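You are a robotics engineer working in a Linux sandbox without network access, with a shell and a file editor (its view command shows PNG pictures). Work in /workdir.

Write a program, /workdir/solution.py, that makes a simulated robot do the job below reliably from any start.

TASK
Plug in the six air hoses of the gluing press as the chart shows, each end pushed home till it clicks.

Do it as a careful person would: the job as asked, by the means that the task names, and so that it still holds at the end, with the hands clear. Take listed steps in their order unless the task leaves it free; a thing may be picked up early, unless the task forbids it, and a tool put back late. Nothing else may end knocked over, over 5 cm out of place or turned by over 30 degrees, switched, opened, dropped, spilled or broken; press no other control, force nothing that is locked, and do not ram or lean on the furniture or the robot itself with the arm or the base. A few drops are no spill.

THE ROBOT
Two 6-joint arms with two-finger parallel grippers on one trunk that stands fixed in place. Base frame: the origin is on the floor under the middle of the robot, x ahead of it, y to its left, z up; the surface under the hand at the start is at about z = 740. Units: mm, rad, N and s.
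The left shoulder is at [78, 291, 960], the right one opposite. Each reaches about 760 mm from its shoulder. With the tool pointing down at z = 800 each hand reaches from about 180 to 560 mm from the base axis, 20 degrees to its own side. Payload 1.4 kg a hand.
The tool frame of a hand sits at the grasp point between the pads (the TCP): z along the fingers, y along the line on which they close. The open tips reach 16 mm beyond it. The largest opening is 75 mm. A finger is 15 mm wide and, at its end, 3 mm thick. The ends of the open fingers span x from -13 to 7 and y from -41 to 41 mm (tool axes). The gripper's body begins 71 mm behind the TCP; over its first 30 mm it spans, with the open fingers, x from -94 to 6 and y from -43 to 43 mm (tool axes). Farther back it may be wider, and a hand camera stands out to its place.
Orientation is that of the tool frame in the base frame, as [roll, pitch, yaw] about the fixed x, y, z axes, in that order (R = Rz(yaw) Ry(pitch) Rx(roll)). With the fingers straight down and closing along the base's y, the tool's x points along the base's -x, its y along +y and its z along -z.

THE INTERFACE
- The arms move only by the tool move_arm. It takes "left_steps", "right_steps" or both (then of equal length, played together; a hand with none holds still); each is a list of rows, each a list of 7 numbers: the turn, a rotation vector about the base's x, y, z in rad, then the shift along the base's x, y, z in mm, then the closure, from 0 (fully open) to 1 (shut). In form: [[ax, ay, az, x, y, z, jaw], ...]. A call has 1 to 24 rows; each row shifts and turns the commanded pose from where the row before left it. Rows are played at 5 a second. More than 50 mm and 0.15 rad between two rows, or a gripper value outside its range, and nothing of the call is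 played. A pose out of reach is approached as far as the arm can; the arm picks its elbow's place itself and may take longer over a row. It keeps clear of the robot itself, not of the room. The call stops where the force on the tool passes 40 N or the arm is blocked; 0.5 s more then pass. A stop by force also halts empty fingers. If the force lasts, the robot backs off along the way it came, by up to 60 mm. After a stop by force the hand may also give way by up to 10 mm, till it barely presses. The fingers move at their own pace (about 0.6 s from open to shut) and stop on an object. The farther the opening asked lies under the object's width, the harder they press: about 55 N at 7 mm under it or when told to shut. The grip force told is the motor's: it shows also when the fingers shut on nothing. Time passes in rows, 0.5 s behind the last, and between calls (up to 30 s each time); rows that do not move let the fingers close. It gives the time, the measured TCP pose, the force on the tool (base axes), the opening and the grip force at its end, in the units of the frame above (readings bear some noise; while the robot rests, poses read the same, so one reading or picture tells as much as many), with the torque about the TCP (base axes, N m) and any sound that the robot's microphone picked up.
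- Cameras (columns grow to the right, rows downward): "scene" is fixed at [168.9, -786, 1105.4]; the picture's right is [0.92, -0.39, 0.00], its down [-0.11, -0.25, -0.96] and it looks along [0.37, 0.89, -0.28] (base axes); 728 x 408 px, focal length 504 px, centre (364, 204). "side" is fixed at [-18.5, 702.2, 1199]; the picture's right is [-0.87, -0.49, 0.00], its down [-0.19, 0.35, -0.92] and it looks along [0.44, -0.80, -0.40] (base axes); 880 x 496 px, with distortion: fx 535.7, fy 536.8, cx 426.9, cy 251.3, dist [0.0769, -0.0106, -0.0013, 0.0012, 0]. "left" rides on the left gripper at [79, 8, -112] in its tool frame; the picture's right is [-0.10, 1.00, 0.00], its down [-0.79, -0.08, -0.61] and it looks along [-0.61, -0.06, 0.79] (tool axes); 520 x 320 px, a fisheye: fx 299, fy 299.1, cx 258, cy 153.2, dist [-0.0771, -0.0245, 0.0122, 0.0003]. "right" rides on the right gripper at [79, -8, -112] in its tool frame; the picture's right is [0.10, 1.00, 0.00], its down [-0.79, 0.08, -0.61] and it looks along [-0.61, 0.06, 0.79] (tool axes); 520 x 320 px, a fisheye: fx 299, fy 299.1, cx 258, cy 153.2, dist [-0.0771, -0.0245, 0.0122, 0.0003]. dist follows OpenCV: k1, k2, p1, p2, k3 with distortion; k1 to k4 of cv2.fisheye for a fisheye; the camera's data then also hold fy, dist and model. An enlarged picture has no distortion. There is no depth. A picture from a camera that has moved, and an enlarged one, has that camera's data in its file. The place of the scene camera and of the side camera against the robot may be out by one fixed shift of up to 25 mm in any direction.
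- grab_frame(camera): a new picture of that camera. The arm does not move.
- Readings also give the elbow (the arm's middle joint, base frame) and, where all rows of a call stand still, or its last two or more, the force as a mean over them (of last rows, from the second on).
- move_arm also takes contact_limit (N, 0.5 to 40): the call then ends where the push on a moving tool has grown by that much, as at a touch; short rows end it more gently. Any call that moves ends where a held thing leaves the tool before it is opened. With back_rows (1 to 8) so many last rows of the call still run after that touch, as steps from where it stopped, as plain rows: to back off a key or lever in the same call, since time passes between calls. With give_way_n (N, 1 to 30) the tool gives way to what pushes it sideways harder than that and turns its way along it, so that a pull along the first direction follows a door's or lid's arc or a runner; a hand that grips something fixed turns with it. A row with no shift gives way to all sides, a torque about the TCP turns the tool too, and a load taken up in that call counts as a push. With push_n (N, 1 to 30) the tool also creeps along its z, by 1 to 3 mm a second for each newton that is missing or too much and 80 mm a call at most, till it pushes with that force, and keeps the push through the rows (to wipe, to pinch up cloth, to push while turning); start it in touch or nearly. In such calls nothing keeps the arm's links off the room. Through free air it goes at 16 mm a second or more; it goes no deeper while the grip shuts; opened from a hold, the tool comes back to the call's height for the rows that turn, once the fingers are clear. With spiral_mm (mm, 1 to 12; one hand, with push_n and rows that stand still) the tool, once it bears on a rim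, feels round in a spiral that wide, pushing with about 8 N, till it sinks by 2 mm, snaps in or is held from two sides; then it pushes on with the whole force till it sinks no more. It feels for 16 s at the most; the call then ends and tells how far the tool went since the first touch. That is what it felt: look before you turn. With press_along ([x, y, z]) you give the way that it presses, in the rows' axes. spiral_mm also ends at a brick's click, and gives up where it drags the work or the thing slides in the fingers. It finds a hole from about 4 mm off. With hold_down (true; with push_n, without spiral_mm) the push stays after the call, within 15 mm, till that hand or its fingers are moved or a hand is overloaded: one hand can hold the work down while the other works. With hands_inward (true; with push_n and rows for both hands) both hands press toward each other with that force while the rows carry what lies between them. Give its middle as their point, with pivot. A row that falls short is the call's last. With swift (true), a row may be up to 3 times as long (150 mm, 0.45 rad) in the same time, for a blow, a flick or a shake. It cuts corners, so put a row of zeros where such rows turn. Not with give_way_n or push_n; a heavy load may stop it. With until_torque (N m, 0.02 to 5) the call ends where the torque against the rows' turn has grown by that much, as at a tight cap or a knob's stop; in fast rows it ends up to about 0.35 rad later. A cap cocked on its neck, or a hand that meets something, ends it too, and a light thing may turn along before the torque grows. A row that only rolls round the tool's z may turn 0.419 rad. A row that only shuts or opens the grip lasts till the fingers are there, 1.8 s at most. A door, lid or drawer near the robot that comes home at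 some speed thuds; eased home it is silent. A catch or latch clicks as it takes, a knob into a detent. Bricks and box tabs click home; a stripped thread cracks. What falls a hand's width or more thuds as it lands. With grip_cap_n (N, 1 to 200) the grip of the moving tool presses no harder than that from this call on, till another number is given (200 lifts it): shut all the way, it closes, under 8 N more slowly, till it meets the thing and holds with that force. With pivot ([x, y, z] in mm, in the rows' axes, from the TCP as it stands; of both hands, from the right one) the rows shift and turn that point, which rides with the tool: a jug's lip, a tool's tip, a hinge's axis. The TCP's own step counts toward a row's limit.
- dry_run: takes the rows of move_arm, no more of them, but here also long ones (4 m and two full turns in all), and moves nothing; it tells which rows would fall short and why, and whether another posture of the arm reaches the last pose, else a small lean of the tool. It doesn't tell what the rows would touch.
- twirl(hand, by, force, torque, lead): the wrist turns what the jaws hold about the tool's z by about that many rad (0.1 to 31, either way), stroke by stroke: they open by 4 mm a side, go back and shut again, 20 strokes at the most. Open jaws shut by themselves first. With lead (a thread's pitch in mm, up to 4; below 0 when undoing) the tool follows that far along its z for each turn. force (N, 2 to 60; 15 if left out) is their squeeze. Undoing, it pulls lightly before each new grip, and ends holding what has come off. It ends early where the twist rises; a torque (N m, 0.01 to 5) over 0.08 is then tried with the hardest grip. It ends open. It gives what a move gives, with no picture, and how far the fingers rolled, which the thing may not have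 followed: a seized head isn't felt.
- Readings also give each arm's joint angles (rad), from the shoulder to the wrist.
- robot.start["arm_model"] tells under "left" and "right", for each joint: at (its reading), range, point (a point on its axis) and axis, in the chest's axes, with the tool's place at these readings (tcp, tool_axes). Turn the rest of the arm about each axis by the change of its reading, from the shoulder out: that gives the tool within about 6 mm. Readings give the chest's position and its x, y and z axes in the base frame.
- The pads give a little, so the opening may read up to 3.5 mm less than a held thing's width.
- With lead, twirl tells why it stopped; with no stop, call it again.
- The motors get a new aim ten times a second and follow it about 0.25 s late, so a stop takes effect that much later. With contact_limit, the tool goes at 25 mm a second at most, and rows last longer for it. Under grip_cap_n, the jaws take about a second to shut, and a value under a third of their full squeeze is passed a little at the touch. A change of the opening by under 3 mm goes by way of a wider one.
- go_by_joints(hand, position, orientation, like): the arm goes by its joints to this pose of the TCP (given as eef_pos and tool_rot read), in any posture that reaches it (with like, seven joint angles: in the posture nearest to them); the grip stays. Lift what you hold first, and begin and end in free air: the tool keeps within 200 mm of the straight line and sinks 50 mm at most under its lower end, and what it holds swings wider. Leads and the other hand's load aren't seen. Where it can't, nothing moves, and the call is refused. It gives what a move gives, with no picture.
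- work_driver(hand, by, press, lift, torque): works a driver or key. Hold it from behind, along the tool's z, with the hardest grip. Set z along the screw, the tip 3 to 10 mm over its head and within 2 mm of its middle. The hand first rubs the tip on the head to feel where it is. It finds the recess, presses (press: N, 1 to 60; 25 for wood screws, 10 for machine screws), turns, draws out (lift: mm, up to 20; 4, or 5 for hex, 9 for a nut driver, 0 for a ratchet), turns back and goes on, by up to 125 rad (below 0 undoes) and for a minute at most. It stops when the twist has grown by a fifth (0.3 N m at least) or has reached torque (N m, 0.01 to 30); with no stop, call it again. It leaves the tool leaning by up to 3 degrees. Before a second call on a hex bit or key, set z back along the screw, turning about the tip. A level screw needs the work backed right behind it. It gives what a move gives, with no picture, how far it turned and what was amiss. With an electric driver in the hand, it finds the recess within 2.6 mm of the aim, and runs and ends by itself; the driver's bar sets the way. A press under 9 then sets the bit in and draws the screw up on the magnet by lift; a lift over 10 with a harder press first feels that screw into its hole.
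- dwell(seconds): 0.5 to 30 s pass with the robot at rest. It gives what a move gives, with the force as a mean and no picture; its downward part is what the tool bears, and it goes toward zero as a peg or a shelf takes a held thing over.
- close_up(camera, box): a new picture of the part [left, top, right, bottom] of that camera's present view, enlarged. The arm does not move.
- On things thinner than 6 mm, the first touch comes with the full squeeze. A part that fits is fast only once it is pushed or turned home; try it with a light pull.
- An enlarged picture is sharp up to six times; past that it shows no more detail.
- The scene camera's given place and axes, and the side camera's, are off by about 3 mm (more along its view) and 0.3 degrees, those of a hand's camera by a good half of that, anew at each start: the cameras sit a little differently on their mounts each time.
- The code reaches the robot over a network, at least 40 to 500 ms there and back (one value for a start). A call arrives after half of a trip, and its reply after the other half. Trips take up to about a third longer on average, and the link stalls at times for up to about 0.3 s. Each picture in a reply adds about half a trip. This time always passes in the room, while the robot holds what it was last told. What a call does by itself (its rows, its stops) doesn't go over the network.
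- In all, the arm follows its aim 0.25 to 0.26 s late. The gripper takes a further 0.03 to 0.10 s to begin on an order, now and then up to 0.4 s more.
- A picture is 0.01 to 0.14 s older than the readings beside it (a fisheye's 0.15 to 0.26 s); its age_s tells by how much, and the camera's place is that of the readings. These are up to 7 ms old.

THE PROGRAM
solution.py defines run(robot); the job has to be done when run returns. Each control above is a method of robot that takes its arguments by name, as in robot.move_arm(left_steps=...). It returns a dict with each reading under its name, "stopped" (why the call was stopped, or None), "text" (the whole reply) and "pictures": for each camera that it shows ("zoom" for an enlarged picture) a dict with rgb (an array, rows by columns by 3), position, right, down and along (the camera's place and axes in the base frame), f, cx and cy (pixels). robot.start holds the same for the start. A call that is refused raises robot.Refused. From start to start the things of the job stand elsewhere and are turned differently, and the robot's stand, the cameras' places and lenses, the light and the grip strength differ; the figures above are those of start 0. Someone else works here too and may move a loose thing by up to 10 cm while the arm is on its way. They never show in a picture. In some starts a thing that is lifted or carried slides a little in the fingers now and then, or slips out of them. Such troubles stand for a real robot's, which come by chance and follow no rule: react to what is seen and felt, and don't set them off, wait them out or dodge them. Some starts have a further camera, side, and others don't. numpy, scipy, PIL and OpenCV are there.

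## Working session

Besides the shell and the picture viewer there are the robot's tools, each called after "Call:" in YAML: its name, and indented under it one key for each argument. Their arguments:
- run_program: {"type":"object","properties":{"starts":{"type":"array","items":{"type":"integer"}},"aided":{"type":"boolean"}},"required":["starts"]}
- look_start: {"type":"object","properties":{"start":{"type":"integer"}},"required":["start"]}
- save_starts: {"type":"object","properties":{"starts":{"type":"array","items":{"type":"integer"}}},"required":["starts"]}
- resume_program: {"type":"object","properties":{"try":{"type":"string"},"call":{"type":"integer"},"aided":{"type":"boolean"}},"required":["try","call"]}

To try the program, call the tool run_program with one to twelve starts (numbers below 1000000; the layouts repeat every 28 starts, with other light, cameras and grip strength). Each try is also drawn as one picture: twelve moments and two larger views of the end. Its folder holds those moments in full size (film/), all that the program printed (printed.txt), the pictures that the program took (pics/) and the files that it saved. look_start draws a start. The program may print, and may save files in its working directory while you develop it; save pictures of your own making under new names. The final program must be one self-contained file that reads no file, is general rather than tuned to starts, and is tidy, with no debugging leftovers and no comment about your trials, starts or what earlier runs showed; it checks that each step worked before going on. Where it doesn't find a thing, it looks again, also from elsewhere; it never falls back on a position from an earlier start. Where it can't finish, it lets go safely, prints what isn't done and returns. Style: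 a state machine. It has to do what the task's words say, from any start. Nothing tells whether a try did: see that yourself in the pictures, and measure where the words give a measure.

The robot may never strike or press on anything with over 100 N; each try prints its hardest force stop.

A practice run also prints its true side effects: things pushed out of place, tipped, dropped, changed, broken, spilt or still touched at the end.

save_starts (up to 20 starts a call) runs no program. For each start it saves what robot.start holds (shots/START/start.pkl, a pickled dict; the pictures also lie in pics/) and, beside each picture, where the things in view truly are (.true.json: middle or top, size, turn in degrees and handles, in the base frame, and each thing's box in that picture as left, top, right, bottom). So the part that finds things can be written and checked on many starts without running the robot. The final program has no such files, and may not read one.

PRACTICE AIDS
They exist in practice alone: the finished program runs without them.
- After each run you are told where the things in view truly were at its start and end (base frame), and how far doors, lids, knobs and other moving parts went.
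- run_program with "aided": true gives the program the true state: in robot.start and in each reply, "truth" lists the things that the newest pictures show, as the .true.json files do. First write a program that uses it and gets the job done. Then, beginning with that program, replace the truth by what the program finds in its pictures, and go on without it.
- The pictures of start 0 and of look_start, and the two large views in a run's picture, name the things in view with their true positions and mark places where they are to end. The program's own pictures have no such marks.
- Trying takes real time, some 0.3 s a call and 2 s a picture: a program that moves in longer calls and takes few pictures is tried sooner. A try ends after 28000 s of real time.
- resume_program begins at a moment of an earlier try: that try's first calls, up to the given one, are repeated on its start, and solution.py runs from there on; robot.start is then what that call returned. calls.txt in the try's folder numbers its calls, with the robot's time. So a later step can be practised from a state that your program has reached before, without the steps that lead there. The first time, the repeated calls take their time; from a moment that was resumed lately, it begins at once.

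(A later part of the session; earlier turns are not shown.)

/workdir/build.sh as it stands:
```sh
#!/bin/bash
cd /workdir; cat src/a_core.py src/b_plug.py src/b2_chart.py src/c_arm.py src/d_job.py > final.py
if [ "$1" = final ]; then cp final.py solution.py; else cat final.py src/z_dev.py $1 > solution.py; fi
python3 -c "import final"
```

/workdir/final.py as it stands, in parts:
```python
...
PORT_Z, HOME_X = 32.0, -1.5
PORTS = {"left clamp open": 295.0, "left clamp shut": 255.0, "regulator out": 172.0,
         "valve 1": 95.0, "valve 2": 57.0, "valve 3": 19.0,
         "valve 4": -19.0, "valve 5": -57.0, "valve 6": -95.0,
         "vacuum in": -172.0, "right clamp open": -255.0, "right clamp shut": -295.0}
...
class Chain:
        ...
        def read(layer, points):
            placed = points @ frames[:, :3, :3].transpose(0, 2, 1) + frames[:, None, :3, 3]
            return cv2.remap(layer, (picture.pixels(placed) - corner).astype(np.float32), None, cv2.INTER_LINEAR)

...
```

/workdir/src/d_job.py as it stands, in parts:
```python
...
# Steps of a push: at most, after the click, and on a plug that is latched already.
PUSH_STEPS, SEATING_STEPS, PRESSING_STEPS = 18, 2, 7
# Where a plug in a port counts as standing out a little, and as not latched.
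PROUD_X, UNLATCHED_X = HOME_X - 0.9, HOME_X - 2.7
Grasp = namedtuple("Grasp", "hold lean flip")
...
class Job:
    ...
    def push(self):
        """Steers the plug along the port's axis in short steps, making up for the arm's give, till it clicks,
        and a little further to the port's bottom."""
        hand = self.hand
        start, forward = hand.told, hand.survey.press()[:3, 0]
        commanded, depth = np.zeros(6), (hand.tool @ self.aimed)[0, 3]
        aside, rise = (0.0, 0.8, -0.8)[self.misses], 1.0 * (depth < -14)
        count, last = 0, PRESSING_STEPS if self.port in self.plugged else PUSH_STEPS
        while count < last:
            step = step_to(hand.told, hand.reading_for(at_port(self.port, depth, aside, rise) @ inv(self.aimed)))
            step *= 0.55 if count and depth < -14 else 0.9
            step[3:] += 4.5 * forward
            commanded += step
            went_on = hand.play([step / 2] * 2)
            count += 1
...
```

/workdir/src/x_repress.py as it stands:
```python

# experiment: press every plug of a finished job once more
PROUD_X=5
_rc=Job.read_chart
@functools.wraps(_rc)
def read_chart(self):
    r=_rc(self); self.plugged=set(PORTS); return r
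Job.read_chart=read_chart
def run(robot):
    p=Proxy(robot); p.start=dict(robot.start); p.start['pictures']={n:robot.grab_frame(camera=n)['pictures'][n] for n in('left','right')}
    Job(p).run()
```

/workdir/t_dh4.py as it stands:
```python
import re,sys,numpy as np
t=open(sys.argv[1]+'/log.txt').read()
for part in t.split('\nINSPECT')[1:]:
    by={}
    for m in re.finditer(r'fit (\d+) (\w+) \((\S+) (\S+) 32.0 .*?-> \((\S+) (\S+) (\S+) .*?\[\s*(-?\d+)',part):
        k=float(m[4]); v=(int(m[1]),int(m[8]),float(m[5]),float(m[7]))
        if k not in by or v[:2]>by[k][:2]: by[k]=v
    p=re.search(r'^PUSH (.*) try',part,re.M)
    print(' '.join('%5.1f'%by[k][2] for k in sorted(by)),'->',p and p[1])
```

```bash
cd /workdir && grep -B2 -A3 'snap' runs/030_start256/log.txt | cut -c1-140 | head -84; grep -A9 '^PUSH' runs/031_start258/log.txt | cut -c1-150 | sed -n 56,135p
```

```text
   44 84s r 2 [ 0.1 -0.8 -0.4  4.3  0.5  1. ] at [ -31.7 -173.3   41.7] F [-6.8  0.   7. ] gap 14.4   
   45 85s r 2 [ 0.1 -0.6 -0.1  4.4  0.3  1.4] at [ -29.9 -173.7   41.8] F [-12.3   0.    9. ] gap 14.4   
   46 86s r 2 [ 0.3 -1.   0.1  4.3  0.6  1.3] at [ -27.5 -173.4   41.5] F [-10.2  -1.6   5.9] gap 14.4 snap  
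   47 87s r 2 [ 0.4 -0.5  0.   4.4  0.4  1.6] at [ -25.5 -174.    41.4] F [-13.3   1.1  13. ] gap 14.4   
   48 88s r 2 [ 0.1 -0.6  0.1  4.4  0.9  1.6] at [ -25.3 -174.    41.1] F [-17.5  -0.8  14. ] gap 14.4   
   49 89s r 4 [ -1.4   5.9   0.4 -22.8  -3.6 -12.9] at [ -26.8 -173.4   40.7] F [-6.9  0.2  6.9] gap 14.4   
--
   78 127s r 2 [ 0.5 -0.8 -0.1  4.3  0.1  0.7] at [-30.2 -96.6  41.8] F [-8.  -0.7  8. ] gap 14.4   
   79 128s r 2 [ 0.3 -0.5 -0.1  4.4  0.3  1.1] at [-29.  -97.   41.9] F [-11.6  -0.9  10.2] gap 14.4   
   80 129s r 2 [ 0.2 -0.9 -0.1  4.3  0.7  1.1] at [-25.  -96.9  41.6] F [-9.2  0.  10.2] gap 14.4 snap  
   81 130s r 2 [ 0.2 -0.4 -0.1  4.4  0.5  1.3] at [-24.2 -97.3  41.3] F [-13.1   0.7  11.5] gap 14.4   
   82 131s r 2 [ 0.2 -0.8 -0.1  4.3  0.9  1.6] at [-23.8 -97.3  40.9] F [-17.8  -2.5  14.1] gap 14.4   
   83 133s r 4 [ -2.2   5.3   0.8 -21.6  -2.6  -9.2] at [-25.7 -95.8  41.7] F [-4.  -1.6  3.2] gap 14.4   
--
   114 177s l 2 [-0.8 -0.8  0.2  4.2 -1.1  1.8] at [-28.5  96.2  42.2] F [-8.2  0.5  7.8] gap 14.5   
   115 178s l 2 [-0.6 -0.7 -0.   4.3 -1.2  1.4] at [-27.1  96.4  41.7] F [-14.1   2.3   7.9] gap 14.5   
   116 179s l 2 [-0.3 -0.6 -0.   4.3 -1.4  1.8] at [-23.4  96.   41.7] F [-13.3   2.3   6.2] gap 14.5 snap  
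   117 180s l 2 [-0.2 -0.3 -0.2  4.4 -1.1  1.7] at [-22.6  96.1  42.1] F [-15.    3.4   8.2] gap 14.5   
   118 182s l 4 [  3.4   6.1  -0.5 -23.2   7.7 -14. ] at [-24.9  95.   42.1] F [-2.3  1.2  2.4] gap 14.5   
   119 183s l 1 [0. 0. 0. 0. 0. 0.] at [-22.7  93.3  42.5] F [0.9 0.4 1.4] gap 23.4   
--
   146 220s l 2 [-0.5 -0.6  0.   4.3 -0.7  1.9] at [-28.7 172.9  41.6] F [-12.2   1.7   8. ] gap 14.4   
   147 221s l 2 [-0.4 -0.9  0.1  4.2 -1.   1.9] at [-27.4 172.9  41.7] F [-11.8   2.2   8.2] gap 14.4   
   148 222s l 2 [-0.2 -0.9  0.1  4.2 -1.   1.8] at [-24.6 172.6  41.6] F [-9.4  1.5  7. ] gap 14.4 snap  
   149 223s l 2 [-0.4 -0.3 -0.2  4.4 -0.7  1.8] at [-23.7 172.9  41.8] F [-11.6   0.9   9.5] gap 14.4   
   150 224s l 4 [  2.    5.4  -0.5 -20.2   6.  -13.7] at [-25.3 172.7  41.1] F [-8.3  0.1  8.3] gap 14.4   
   151 226s l 1 [0. 0. 0. 0. 0. 0.] at [-24.2 172.5  40. ] F [-2.5 -0.1  0.6] gap 23.2   
--
   178 268s l 2 [-0.  -0.6 -0.1  4.3 -0.9  1.4] at [-30.4 295.7  42.1] F [-11.9   0.1  10. ] gap 14.4   
   179 269s l 2 [-0.1 -0.9  0.1  4.2 -0.8  1.6] at [-27.7 294.8  41.7] F [-12.1   0.5   8.9] gap 14.4   
   180 270s l 2 [-0.1 -0.7  0.1  4.3  0.1  1.9] at [-26.4 294.2  41.9] F [-9.4 -0.1  8. ] gap 14.4 snap  
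   181 271s l 2 [-0.  -0.5  0.2  4.3  0.6  1.7] at [-25.4 294.4  41.6] F [-16.5   1.2  12.4] gap 14.4   
   182 272s l 2 [-0.1 -0.7  0.   4.3  0.5  2. ] at [-25.  295.5  41.6] F [-18.4   0.3  14.8] gap 14.4   
   183 274s l 4 [  0.4   6.1  -0.4 -22.1   2.1 -15. ] at [-26.4 295.7  41.1] F [-8.  -0.4  9.8] gap 14.4   
--
   212 312s l 2 [-0.4 -0.6  0.   4.3 -1.2  1.5] at [-28.5  20.5  42.4] F [-12.    2.8   6.6] gap 14.4   
   213 313s l 2 [-0.5 -0.8  0.3  4.2 -1.5  1.4] at [-27.8  20.6  41.7] F [-14.9   5.1  10.1] gap 14.4   
   214 314s l 2 [-0.6 -0.8  0.2  4.2 -1.5  2.1] at [-24.   20.1  42.1] F [-11.    2.7   6.4] gap 14.4 snap  
   215 315s l 2 [-0.2 -0.2 -0.1  4.4 -1.1  1.6] at [-23.4  20.3  42.4] F [-12.1   1.5   6.9] gap 14.4   
   216 316s l 2 [-0.6 -0.8  0.   4.2 -1.3  1.4] at [-22.8  21.1  42.2] F [-15.2   0.7  12.6] gap 14.4   
   217 317s l 4 [  4.4   6.5  -1.2 -26.7  10.2 -14.7] at [-25.7  19.5  41.9] F [-5.   1.5  3.5] gap 14.4   SHORT
--
   247 374s r 2 [ 0.6 -0.7 -0.2  4.3  1.3  1.1] at [-28.5 -21.2  41.8] F [-8.1  0.2  9.9] gap 14.3   
   248 375s r 2 [ 0.5 -0.8 -0.1  4.3  1.4  0.8] at [-27.8 -21.4  41.1] F [-14.3  -4.7   9.6] gap 14.3   
   249 376s r 2 [ 0.6 -1.  -0.1  4.3  1.5  1.4] at [-23.7 -21.2  41. ] F [-11.2  -0.9  10.1] gap 14.3 snap  
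   250 377s r 2 [ 0.1 -0.3  0.   4.4  1.4  1.5] at [-23.3 -21.3  40.8] F [-13.3  -1.9  12.4] gap 14.3   
   251 378s r 4 [ -3.3   4.9   0.6 -19.6  -9.5  -9.9] at [-24.9 -21.1  40.6] F [-6.7 -1.1  7.4] gap 14.3   
   252 380s r 1 [0. 0. 0. 0. 0. 0.] at [-25.8 -20.9  41.4] F [ 0.7  1.3 -0.1] gap 23.4   
--
   278 416s r 2 [ 0.2 -0.8  0.3  4.4  1.2  1. ] at [ -30.3 -257.1   41.9] F [-8.8  0.1  7.5] gap 14.2   
   279 417s r 2 [ 0.2 -0.7 -0.   4.4  1.1  1.3] at [ -28.2 -256.7   41.6] F [-10.4  -1.5   9.1] gap 14.2   
   280 418s r 2 [ 0.2 -0.7 -0.   4.4  0.8  1.6] at [ -24.9 -256.5   41.7] F [-9.7 -1.3  8.8] gap 14.2 snap  
   281 420s r 2 [ 0.1 -0.4  0.1  4.4  0.6  1.6] at [ -24.5 -255.7   41.5] F [-15.4  -1.5  11. ] gap 14.2   
   282 421s r 4 [ -0.7   4.9   0.2 -18.3  -2.7 -10.3] at [ -25.5 -256.1   41.4] F [-6.3 -0.2  5.9] gap 14.2   
   283 423s r 1 [0. 0. 0. 0. 0. 0.] at [ -25.6 -256.1   42.1] F [-0.8 -0.4 -0.4] gap 23.1   
--
   338 534s l 2 [-0.1 -0.5  0.   4.3 -0.6  1.7] at [-29.2 255.2  41.8] F [-11.3   0.7   8.2] gap 14.4   
   339 535s l 2 [-0.1 -0.8  0.   4.2 -0.4  1.8] at [-28.1 255.5  41.6] F [-11.7   1.   11.7] gap 14.4   
   340 536s l 2 [-0.1 -0.9  0.   4.2 -0.6  2.1] at [-25.  255.   42.1] F [-10.5   0.6   6.9] gap 14.4 snap  
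   341 537s l 2 [-0.  -0.3  0.   4.4 -0.1  1.5] at [-23.7 255.   41.4] F [-19.9   2.4  13.7] gap 14.4   
   342 538s l 2 [-0.2 -1.  -0.   4.2 -0.1  2.2] at [-23.4 255.1  41.4] F [-19.7   1.3  14.8] gap 14.4   
   343 540s l 4 [  1.    6.8   0.3 -23.8   1.4 -16.3] at [-25.1 254.7  40.9] F [-6.  -0.6  9.2] gap 14.4   
--
   371 577s l 2 [-0.5 -0.6  0.4  4.3 -1.3  1.3] at [-29.2  58.8  42.1] F [-9.8  2.4  7.8] gap 14.4   
   372 578s l 2 [-0.7 -0.8  0.3  4.2 -1.4  1.7] at [-28.3  58.9  41.9] F [-14.2   4.8   9.4] gap 14.4   
   373 579s l 2 [-0.9 -0.9  0.1  4.2 -1.4  2. ] at [-24.3  58.9  41.8] F [-11.1   1.4  10.8] gap 14.4 snap  
   374 580s l 2 [-0.  -0.1 -0.1  4.4 -1.5  1.8] at [-23.9  58.8  42.2] F [-15.8   4.6   7.6] gap 14.4   
   375 581s l 2 [-0.5 -0.8 -0.1  4.2 -1.4  1.6] at [-23.4  59.2  41.9] F [-16.4   2.2  14.7] gap 14.4   
   376 582s l 4 [  4.4   6.6  -0.4 -25.5  11.4 -15. ] at [-25.6  57.9  42.2] F [-1.9 -1.   5.2] gap 14.4   SHORT
--
   437 706s r 2 [-0.2 -0.8  0.2  4.3  0.6  1.5] at [ -30.4 -295.5   41.5] F [-11.3  -0.4   7.5] gap 14.4   
   438 707s r 2 [-0.  -0.6  0.   4.4 -0.6  1.8] at [ -27.5 -295.8   41.5] F [-10.6  -1.2   6.7] gap 14.4   
   439 708s r 2 [-0.1 -0.5 -0.1  4.4 -0.3  1.9] at [ -25.9 -296.9   41.9] F [-10.9  -0.3   6.6] gap 14.4 snap  
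   440 708s r 2 [-0.1 -0.6  0.1  4.4  0.6  1.5] at [ -24.8 -295.8   41.6] F [-16.2  -0.5  10.4] gap 14.4   
   441 710s r 4 [  0.1   5.9  -0.4 -19.5  -0.8 -12.9] at [ -26.1 -296.2   41. ] F [-11.    0.5  10.4] gap 14.4   
   442 711s r 1 [0. 0. 0. 0. 0. 0.] at [ -21.7 -296.7   42. ] F [-1.4  0.1  1.7] gap 23.6   
--
   471 750s r 2 [ 0.2 -0.8 -0.2  4.3  0.6  0.8] at [-29.6 -59.   42. ] F [-10.5  -2.6   5.3] gap 14.5   
   472 751s r 2 [ 0.5 -0.7 -0.1  4.3  0.8  1.3] at [-28.4 -59.5  41.9] F [-13.6  -2.4   8.6] gap 14.5   
   473 752s r 2 [ 0.7 -0.9 -0.2  4.3  1.2  1.4] at [-24.6 -59.7  41.3] F [-13.  -2.   9.] gap 14.5 snap  
   474 753s r 2 [ 0.3 -0.2  0.   4.4  1.4  1.9] at [-23.9 -60.   41.4] F [-15.7  -0.5  10.7] gap 14.5   
   475 754s r 4 [ -2.6   5.9   1.2 -22.5  -7.3 -12.5] at [-25.7 -59.   41.4] F [-5.4 -1.9  3.3] gap 14.5   
   476 756s r 1 [0. 0. 0. 0. 0. 0.] at [-26.2 -58.1  42.1] F [ 0.4 -0.1 -0.1] gap 23.5   
PUSH valve 4 white try 6 t=1541 n=259 
   260 1542s r 2 [-0.   0.  -0.   4.5 -0.1  0. ] at [-25.3 -19.1  40.1] F [-5.3 -1.2  3.6] gap 14.6   
   261 1544s r 2 [ 0.1 -0.6  0.   4.4  0.6  0. ] at [-24.4 -19.3  39.9] F [-5.9 -0.1  7.4] gap 14.6   
   262 1545s r 2 [ 0.5 -1.  -0.2  4.4  0.7  0.2] at [-24.4 -19.5  39. ] F [-9.9 -0.3 11.8] gap 14.6   
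   263 1546s r 2 [ 0.6 -0.9 -0.2  4.4  1.   1.1] at [-23.9 -20.   38.9] F [-13.2  -0.3  12.2] gap 14.6   
   264 1547s r 2 [ 0.7 -1.  -0.2  4.3  1.3  1.2] at [-23.6 -20.   37.8] F [-14.1  -2.3  16. ] gap 14.6   
   265 1548s r 2 [ 0.6 -0.8 -0.1  4.4  1.4  2.2] at [-23.1 -20.3  37.7] F [-19.5  -3.   14.7] gap 14.6   
   266 1550s r 2 [ 0.7 -0.9 -0.1  4.3  1.6  2.3] at [-22.7 -20.8  37.4] F [-22.8  -4.5  18.3] gap 14.6   
   267 1551s r 4 [ -4.1   6.5   1.  -27.5  -9.   -9.8] at [-24.8 -19.4  38.2] F [-4.5  2.   7.6] gap 14.6   SHORT
   268 1553s r 1 [0. 0. 0. 0. 0. 0.] at [-24.2 -20.2  38.4] F [ 0.5 -0.4  1.2] gap 23.5   
--
PUSH valve 3 green try 3 t=1599 n=300 
   301 1600s l 2 [-0.  -0.  -0.   4.5 -0.1  0. ] at [-25.5  18.3  40.6] F [-7.2  1.8  4.6] gap 14.4   
   302 1602s l 2 [-0.3 -0.5  0.   4.4 -0.9  0.5] at [-25.   18.7  40.5] F [-7.4  0.  10. ] gap 14.4   
   303 1603s l 2 [-0.8 -1.2  0.3  4.3 -1.2  0.6] at [-24.3  19.1  39.9] F [-10.4  -0.1  12.7] gap 14.4   
   304 1604s l 2 [-0.6 -0.8  0.3  4.4 -1.6  1.2] at [-24.   19.1  39.4] F [-14.5   2.7  13.7] gap 14.4   
   305 1605s l 2 [-0.9 -1.1  0.3  4.3 -1.6  1.6] at [-23.3  19.1  39.4] F [-15.7   1.6  14.9] gap 14.4   
   306 1607s l 2 [-0.8 -1.   0.3  4.3 -1.6  1.7] at [-22.9  19.3  39.3] F [-17.4   2.1  16.6] gap 14.4   
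   307 1608s l 2 [-0.8 -1.   0.1  4.3 -1.8  1.7] at [-22.6  19.5  38.6] F [-18.9   1.5  20.1] gap 14.4   
   308 1610s l 4 [  4.7   6.7  -1.5 -26.9  10.9  -9.9] at [-25.4  18.1  40.4] F [-4.   2.2  3.6] gap 14.4   SHORT
   309 1611s l 1 [0. 0. 0. 0. 0. 0.] at [-24.1  19.4  39.9] F [-0.6  1.2  0.7] gap 23.7   
--
PUSH left clamp open green try 6 t=1660 n=342 
   343 1661s l 2 [-0.   0.  -0.   4.5 -0.1 -0. ] at [-26.2 295.2  41.5] F [-7.6 -1.   4.9] gap 14.6   
   344 1662s l 2 [-0.  -0.8 -0.   4.4 -0.7 -0.2] at [-26.  295.3  40.5] F [-11.9  -0.2  13.3] gap 14.6   
   345 1664s l 2 [ 0.2 -1.1  0.1  4.3 -0.8  0.7] at [-25.7 294.5  40. ] F [-17.    0.1  17.2] gap 14.6   
   346 1665s l 2 [ 0.  -1.1  0.1  4.3 -0.1  1.2] at [-25.4 294.1  38.8] F [-16.9   0.   19.9] gap 14.6   
   347 1666s l 2 [-0.2 -0.8  0.   4.4  0.4  2.3] at [-25.1 295.2  38. ] F [-20.5  -0.5  21.3] gap 14.6   
   348 1667s l 2 [-0.3 -1.3 -0.2  4.3 -0.6  3. ] at [-24.8 294.9  38. ] F [-21.3   0.1  20.8] gap 14.6   
   349 1669s l 2 [ 0.  -1.2  0.1  4.3 -0.4  3. ] at [-24.6 294.7  37.6] F [-21.1  -0.4  23.1] gap 14.6   
   350 1670s l 4 [  0.3   7.7  -0.2 -28.8   2.5 -13.6] at [-26.3 295.2  38.5] F [-4.6 -1.5  8. ] gap 14.6   SHORT
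   351 1672s l 1 [0. 0. 0. 0. 0. 0.] at [-26.1 296.2  38.5] F [ 1.2 -0.2  1.5] gap 23.5   
--
PUSH left clamp shut red try 3 t=1721 n=384 
   385 1722s l 2 [ 0.   0.  -0.   4.5 -0.1 -0. ] at [-26.4 254.4  40.2] F [-8.8  0.3  8.3] gap 14.5   
   386 1723s l 2 [-0.1 -0.8 -0.   4.4 -0.5  0.1] at [-26.4 254.9  39.4] F [-13.8  -0.2  14.4] gap 14.5   
   387 1725s l 2 [-0.1 -0.8 -0.1  4.4 -0.9  0.8] at [-26.1 254.8  38.7] F [-17.    1.6  18.3] gap 14.5   
   388 1726s l 2 [-0.2 -1.1 -0.   4.4 -0.9  1.4] at [-25.7 254.7  37.7] F [-20.8   0.9  22. ] gap 14.5   
   389 1727s l 2 [-0.4 -1.3 -0.1  4.3 -0.8  2.3] at [-25.6 254.9  37.3] F [-18.2  -0.2  22.6] gap 14.5   
   390 1728s l 2 [-0.4 -0.8 -0.1  4.4 -0.9  2.7] at [-25.2 255.   37.2] F [-22.8   1.1  22.8] gap 14.5   
   391 1730s l 2 [-0.2 -1.  -0.   4.4 -1.   2.9] at [-24.9 254.8  36.8] F [-22.    1.2  24.5] gap 14.5   
   392 1731s l 4 [  1.4   7.4   0.4 -28.8   5.8 -13.7] at [-26.6 255.5  37.6] F [-5.1 -0.1  8.8] gap 14.5   SHORT
   393 1733s l 1 [0. 0. 0. 0. 0. 0.] at [-26.6 256.3  36. ] F [0.2 0.6 0.8] gap 23.7   
--
PUSH regulator out blue try 3 t=1782 n=426 
   427 1783s l 2 [ 0.   0.   0.   4.5 -0.1 -0. ] at [-25.1 171.9  39.7] F [-7.8  0.8  6.9] gap 14.4   
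   428 1784s l 2 [-0.2 -0.5 -0.   4.4 -0.6  0.2] at [-24.7 172.2  39.4] F [-14.4   1.7  10.8] gap 14.4   
   429 1785s l 2 [-0.4 -1.4 -0.   4.3 -0.9  0.4] at [-24.2 172.6  38.3] F [-17.    1.6  16.1] gap 14.4   
   430 1787s l 2 [-0.4 -0.9  0.1  4.4 -1.3  1.4] at [-23.8 172.5  37.9] F [-19.6   0.9  19.7] gap 14.4   
   431 1788s l 2 [-0.4 -1.   0.2  4.4 -1.2  1.8] at [-23.6 172.2  37. ] F [-20.2   1.7  23. ] gap 14.4   
   432 1789s l 2 [-0.7 -1.2  0.1  4.4 -0.8  2.6] at [-23.2 172.6  37.2] F [-19.8   0.5  22.6] gap 14.4   
   433 1790s l 2 [-0.5 -1.2  0.1  4.4 -1.2  2.5] at [-22.9 172.6  36.7] F [-27.1   2.3  25.6] gap 14.4   
   434 1792s l 4 [  3.1   7.3  -0.6 -28.4   7.2 -12. ] at [-24.6 172.3  38. ] F [-5.1 -1.   7.2] gap 14.3   SHORT
   435 1794s l 1 [0. 0. 0. 0. 0. 0.] at [-24.1 172.8  37.8] F [-0.6  0.3  1.7] gap 23.5   
--
PUSH valve 1 blue try 6 t=1842 n=468 
   469 1843s l 2 [ 0.   0.  -0.   4.5 -0.1  0. ] at [-28.   95.6  39.9] F [-6.9  1.8  5. ] gap 14.7   
   470 1845s l 2 [-0.3 -0.6 -0.   4.4 -1.   0.2] at [-27.6  95.8  39.7] F [-10.8   1.   10.1] gap 14.7   
   471 1846s l 2 [-0.6 -0.8 -0.1  4.4 -1.3  0.3] at [-26.4  95.8  39.4] F [-10.6   1.8  10.5] gap 14.7   
   472 1847s l 2 [-0.5 -0.8 -0.   4.4 -1.2  0.6] at [-25.6  96.3  38.7] F [-16.4   2.3  15.9] gap 14.7   
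   473 1848s l 2 [-0.5 -0.7  0.1  4.4 -1.7  1.2] at [-25.3  96.2  38.7] F [-17.6   2.8  16.5] gap 14.7   
   474 1850s l 2 [-0.6 -1.2  0.   4.3 -1.6  1.3] at [-25.2  96.1  37.7] F [-19.9   3.5  21.1] gap 14.7   
   475 1851s l 2 [-0.7 -1.   0.2  4.4 -1.5  2.2] at [-24.9  96.1  37.4] F [-19.8   3.5  21.4] gap 14.7   
   476 1853s l 4 [  4.    6.1  -0.3 -27.   10.1  -8.3] at [-26.7  95.8  38.7] F [-2.2 -1.2  6.6] gap 14.7   SHORT
   477 1854s l 1 [0. 0. 0. 0. 0. 0.] at [-26.2  96.5  37.9] F [-0.7  0.6  1.6] gap 23.4   
--
PUSH valve 2 red try 6 t=1903 n=511 
   512 1905s l 2 [ 0.  -0.   0.   4.5 -0.1  0. ] at [-25.5  56.9  41.4] F [-7.7  1.7  6. ] gap 14.4   
   513 1906s l 2 [-0.5 -0.7  0.1  4.4 -0.8  0.4] at [-25.   57.1  41. ] F [-12.2   2.3  10.3] gap 14.4   
   514 1907s l 2 [-0.6 -1.   0.2  4.3 -1.   0.8] at [-24.8  57.1  40.7] F [-14.5   2.   12.9] gap 14.4   
   515 1908s l 2 [-0.6 -1.   0.2  4.3 -1.   1.1] at [-24.3  57.6  40.5] F [-14.4   0.1  14.7] gap 14.4   
   516 1910s l 2 [-0.6 -1.2  0.2  4.3 -1.4  1.2] at [-24.1  57.4  40.1] F [-18.2   2.7  15.1] gap 14.4   
   517 1911s l 2 [-0.6 -1.1  0.1  4.3 -1.3  1.6] at [-23.7  57.8  39.6] F [-18.9   1.   19. ] gap 14.4   
   518 1912s l 2 [-0.7 -1.   0.2  4.3 -1.5  2. ] at [-23.6  57.6  38.8] F [-21.2   3.2  21.7] gap 14.4   
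   519 1914s l 4 [  4.2   7.   -1.2 -27.7   8.4 -10.2] at [-25.7  56.3  40.1] F [-5.9  1.5  5.6] gap 14.4   SHORT
   520 1915s l 1 [0. 0. 0. 0. 0. 0.] at [-25.1  58.1  39.3] F [-1.9  2.1  1.4] gap 23.3   
```

```bash
cd /workdir && python3 - <<'EOF'
p='src/d_job.py'; s=open(p).read()
def rep(a,b):
    global s
    assert s.count(a)==1,(s.count(a),a); s=s.replace(a,b)
rep('= 18, 2, 7','= 18, 2, 5')
rep('HOME_X - 0.9, HOME_X - 2.7','HOME_X - 1.0, HOME_X - 2.7')
rep('[self.misses], 1.0 * (depth < -14)','[self.misses], 1.0 if depth < -14 else 2.0')
open(p,'w').write(s)
p='src/x_repress.py'; s=open(p).read()
rep("self.plugged=set(PORTS); return r","self.plugged=set(PORTS); self.pressed_again=set(PORTS)-{'right clamp open','vacuum in','valve 5','valve 1','left clamp shut','regulator out'}; return r")
open(p,'w').write(s)
EOF
./build.sh src/x_repress.py
```

```text
(no output)
```

Call:
resume_program:
  try: "030_start258"
  call: 603

```text
start 258: the program ran to its end; ended at 1571 s after 286 calls; force stops 0; side effects: none; picture: runs/032_start258/film.png
truly, at the start (base frame, mm): yellow air hose middle [284.0, 261.0, 743.0]; yellow hose plug middle [392.0, 334.0, 747.0], turned -68.0 degrees; yellow hose plug middle [413.0, 285.0, 747.0], turned -68.0 degrees; blue air hose middle [284.0, 166.0, 743.0]; blue hose plug middle [413.0, 182.0, 747.0], turned -95.0 degrees; blue hose plug middle [409.0, 128.0, 747.0], turned -95.0 degrees; green air hose middle [366.0, 91.0, 743.0]; green hose plug middle [496.0, 107.0, 747.0], turned -95.0 degrees; green hose plug middle [491.0, 53.0, 747.0], turned -95.0 degrees; black air hose middle [328.0, -153.0, 743.0]; black hose plug middle [423.0, -63.0, 747.0], turned -63.0 degrees; black hose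 plug middle [450.0, -109.0, 747.0], turned -59.0 degrees; red air hose middle [325.0, -198.0, 744.0]; red hose plug middle [450.0, -166.0, 747.0], turned -84.0 degrees; red hose plug middle [454.0, -217.0, 747.0], turned -90.0 degrees; white air hose middle [290.0, -341.0, 743.0]
truly, at the end (base frame, mm): yellow air hose middle [414.0, -189.0, 759.0]; yellow hose plug middle [526.0, -67.0, 772.0], turned -89.0 degrees; yellow hose plug middle [526.0, -305.0, 772.0], turned -91.0 degrees; blue air hose middle [430.0, 151.0, 759.0]; blue hose plug middle [526.0, 85.0, 772.0], turned -90.0 degrees; blue hose plug middle [526.0, 162.0, 772.0], turned 89.0 degrees; green air hose middle [424.0, 157.0, 754.0]; green hose plug middle [526.0, 285.0, 772.0], turned -89.0 degrees; green hose plug middle [526.0, 9.0, 772.0], turned -90.0 degrees; black air hose middle [401.0, -149.0, 752.0]; black hose plug middle [526.0, -105.0, 772.0], turned -90.0 degrees; black hose plug middle [526.0, -182.0, 772.0], turned -90.0 degrees; red air hose middle [408.0, 151.0, 760.0]; red hose plug middle [526.0, 47.0, 772.0], turned 90.0 degrees; red hose plug middle [526.0, 245.0, 772.0], turned 90.0 degrees; white air hose middle [413.0, -148.0, 757.0]
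```

```bash
cd /workdir && cat runs/032_start258/printed.txt; python3 t_dh4.py runs/032_start258; grep -A6 '^PUSH' runs/032_start258/log.txt | cut -c1-130 | head -24; ./build.sh final && cp -r src src_v9 && diff src_v8/d_job.py src/d_job.py; awk 'length>120' solution.py | wc -l; python3 -m pyflakes solution.py 2>&1 | head
```

```text
 -0.8  -1.1  -1.1  -1.0  -1.1  -1.1  -0.9  -1.0  -2.8  -0.8  -1.5  -1.0 -> right clamp open white
 -1.1  -1.8  -1.3  -0.9  -0.9  -1.0  -1.0  -1.0  -2.8  -0.8  -1.4  -1.0 -> vacuum in black
 -0.7  -1.7  -1.7  -1.0  -1.0  -1.0  -0.9  -0.9  -2.8  -0.8  -1.5  -1.0 -> valve 5 yellow
 -1.9  -1.6  -1.7  -1.0  -1.7  -1.0  -0.9  -1.0  -2.8  -0.8  -1.5  -1.0 -> valve 1 blue
 -1.0  -1.7  -1.7  -1.0  -1.7  -1.0  -1.0  -1.0  -1.1  -0.8  -1.4  -1.0 -> left clamp shut red
 -2.0  -1.8  -1.7  -1.1  -1.9  -1.0  -1.0  -1.1  -1.1  -0.8  -1.3  -1.0 -> regulator out blue
 -2.0  -1.7  -1.7  -1.0  -1.7  -1.0  -1.1  -1.0  -1.0  -1.1  -1.3  -1.0 -> None
PUSH right clamp open white try 3 t=1244 n=49 
   50 1245s r 2 [-0.  -0.   0.   4.5 -0.1  1.8] at [ -25.2 -255.6   43.3] F [-7.1 -0.3  4.2] gap 14.3   
   51 1246s r 2 [ 0.  -0.6 -0.   4.3  0.1  1.6] at [ -25.  -254.9   43.3] F [-8.9 -0.4  6.9] gap 14.3   
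   52 1247s r 2 [ 0.1 -1.4 -0.1  4.1 -0.5  1.7] at [ -24.6 -255.6   42.9] F [-10.1   0.8   6.3] gap 14.3   
   53 1249s r 2 [ 0.  -1.2 -0.1  4.2  0.1  2. ] at [ -24.4 -255.6   41.9] F [-12.4   0.9  13.2] gap 14.3   
   54 1250s r 2 [-0.  -1.  -0.1  4.2  0.1  2.9] at [ -24.2 -255.    41.8] F [-15.   -0.2  12.5] gap 14.3   
   55 1252s r 4 [ -0.4   5.4   0.2 -19.5   0.7 -11.4] at [ -25.4 -254.5   41.9] F [-2.4 -0.3  6.2] gap 14.3   
--
PUSH vacuum in black try 3 t=1300 n=90 
   91 1302s r 2 [-0.  -0.   0.   4.5 -0.1  1.8] at [ -28.  -172.7   40.9] F [-4.9 -0.5  2.3] gap 14.5   
   92 1303s r 2 [ 0.1 -0.7  0.1  4.4  0.5  1.4] at [ -27.6 -172.6   41.2] F [-6.3 -1.8  3.2] gap 14.5   
   93 1304s r 2 [ 0.3 -1.1  0.1  4.3  0.4  1.2] at [ -27.2 -172.9   40.2] F [-9.8  0.3  8.5] gap 14.5   
   94 1305s r 2 [ 0.3 -1.1  0.2  4.3  0.7  2.1] at [ -26.9 -173.1   39.3] F [-11.8  -0.4  11.5] gap 14.5   
   95 1306s r 2 [ 0.3 -1.  -0.1  4.3  0.9  2.9] at [ -26.6 -173.1   39.5] F [-13.4  -0.4  12.2] gap 14.5   
   96 1308s r 4 [ -1.4   5.   -0.3 -19.8  -3.5 -10.5] at [ -28.1 -173.1   39.6] F [-4.5  0.   3.7] gap 14.5   
--
PUSH valve 5 yellow try 3 t=1357 n=130 
   131 1358s r 2 [-0.  -0.   0.   4.5 -0.1  1.8] at [-26.1 -58.8  43. ] F [-4.7 -0.1  2.1] gap 14.7   
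   132 1359s r 2 [ 0.  -0.7 -0.2  4.3  0.3  1.4] at [-25.8 -59.   42.6] F [-7.4  0.3  6.5] gap 14.6   
   133 1360s r 2 [ 0.2 -1.1 -0.2  4.3  0.6  1.9] at [-25.5 -58.8  42.2] F [-7.3 -0.5  7.2] gap 14.6   
   134 1362s r 2 [ 0.3 -1.1 -0.3  4.3  0.4  2.3] at [-25.  -59.   41.8] F [-9.8  1.5  9.2] gap 14.6   
   135 1363s r 2 [ 0.3 -0.7 -0.3  4.3  0.5  2.5] at [-24.5 -59.3  42.2] F [-13.   -1.8   7.4] gap 14.6   
   136 1364s r 4 [ -1.3   4.7   1.3 -19.6  -2.7 -10.4] at [-25.9 -58.9  41.8] F [-2.4  3.   6.4] gap 14.6   
--
10a11,14
> # Steps of a push: at most, after the click, and on a plug that is latched already.
> PUSH_STEPS, SEATING_STEPS, PRESSING_STEPS = 18, 2, 5
> # Where a plug in a port counts as standing out a little, and as not latched.
> PROUD_X, UNLATCHED_X = HOME_X - 1.0, HOME_X - 2.7
115a120
>         self.pressed_again = set()
572c577,578
<         """Steers the plug along the port's axis in short steps, making up for the arm's give, till it clicks."""
---
>         """Steers the plug along the port's axis in short steps, making up for the arm's give, till it clicks,
>         and a little further to the port's bottom."""
576,577c582,584
<         aside, rise = (0.0, 0.8, -0.8)[self.misses], 1.0 * (depth < -14)
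<         for count in range(18):
---
>         aside, rise = (0.0, 0.8, -0.8)[self.misses], 1.0 if depth < -14 else 2.0
>         count, last = 0, PRESSING_STEPS if self.port in self.plugged else PUSH_STEPS
>         while count < last:
582a590,593
>             count += 1
>             if hand.clicked:
>                 self.plugged.add(self.port)
>                 last = count + SEATING_STEPS
586c597
<             if hand.clicked or missed or not went_on or np.linalg.norm(lag[3:]) > 48:
---
>             if missed or not went_on or np.linalg.norm(lag[3:]) > 48:
588d598
<         clicked = hand.clicked
591c601
<         if clicked or hand.clicked:
---
>         if hand.clicked or self.port in self.plugged:
602c612
<         out is pushed in anew, one that is missing is fetched again."""
---
>         out is pushed in anew, even if only by a little; one that is missing is fetched again."""
612c622
<         home = {port for port, depth in depths.items() if depth > HOME_X - 2.7}
---
>         home = {port for port, depth in depths.items() if depth > UNLATCHED_X}
617c627,629
<             if port not in home and self.colour_at[port] in self.unfinished():
---
>             proud = port in home - self.pressed_again and depth < PROUD_X
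>             if proud or (port not in home and self.colour_at[port] in self.unfinished()):
>                 self.pressed_again |= home & {port}
0
python3.13: No module named pyflakes
```

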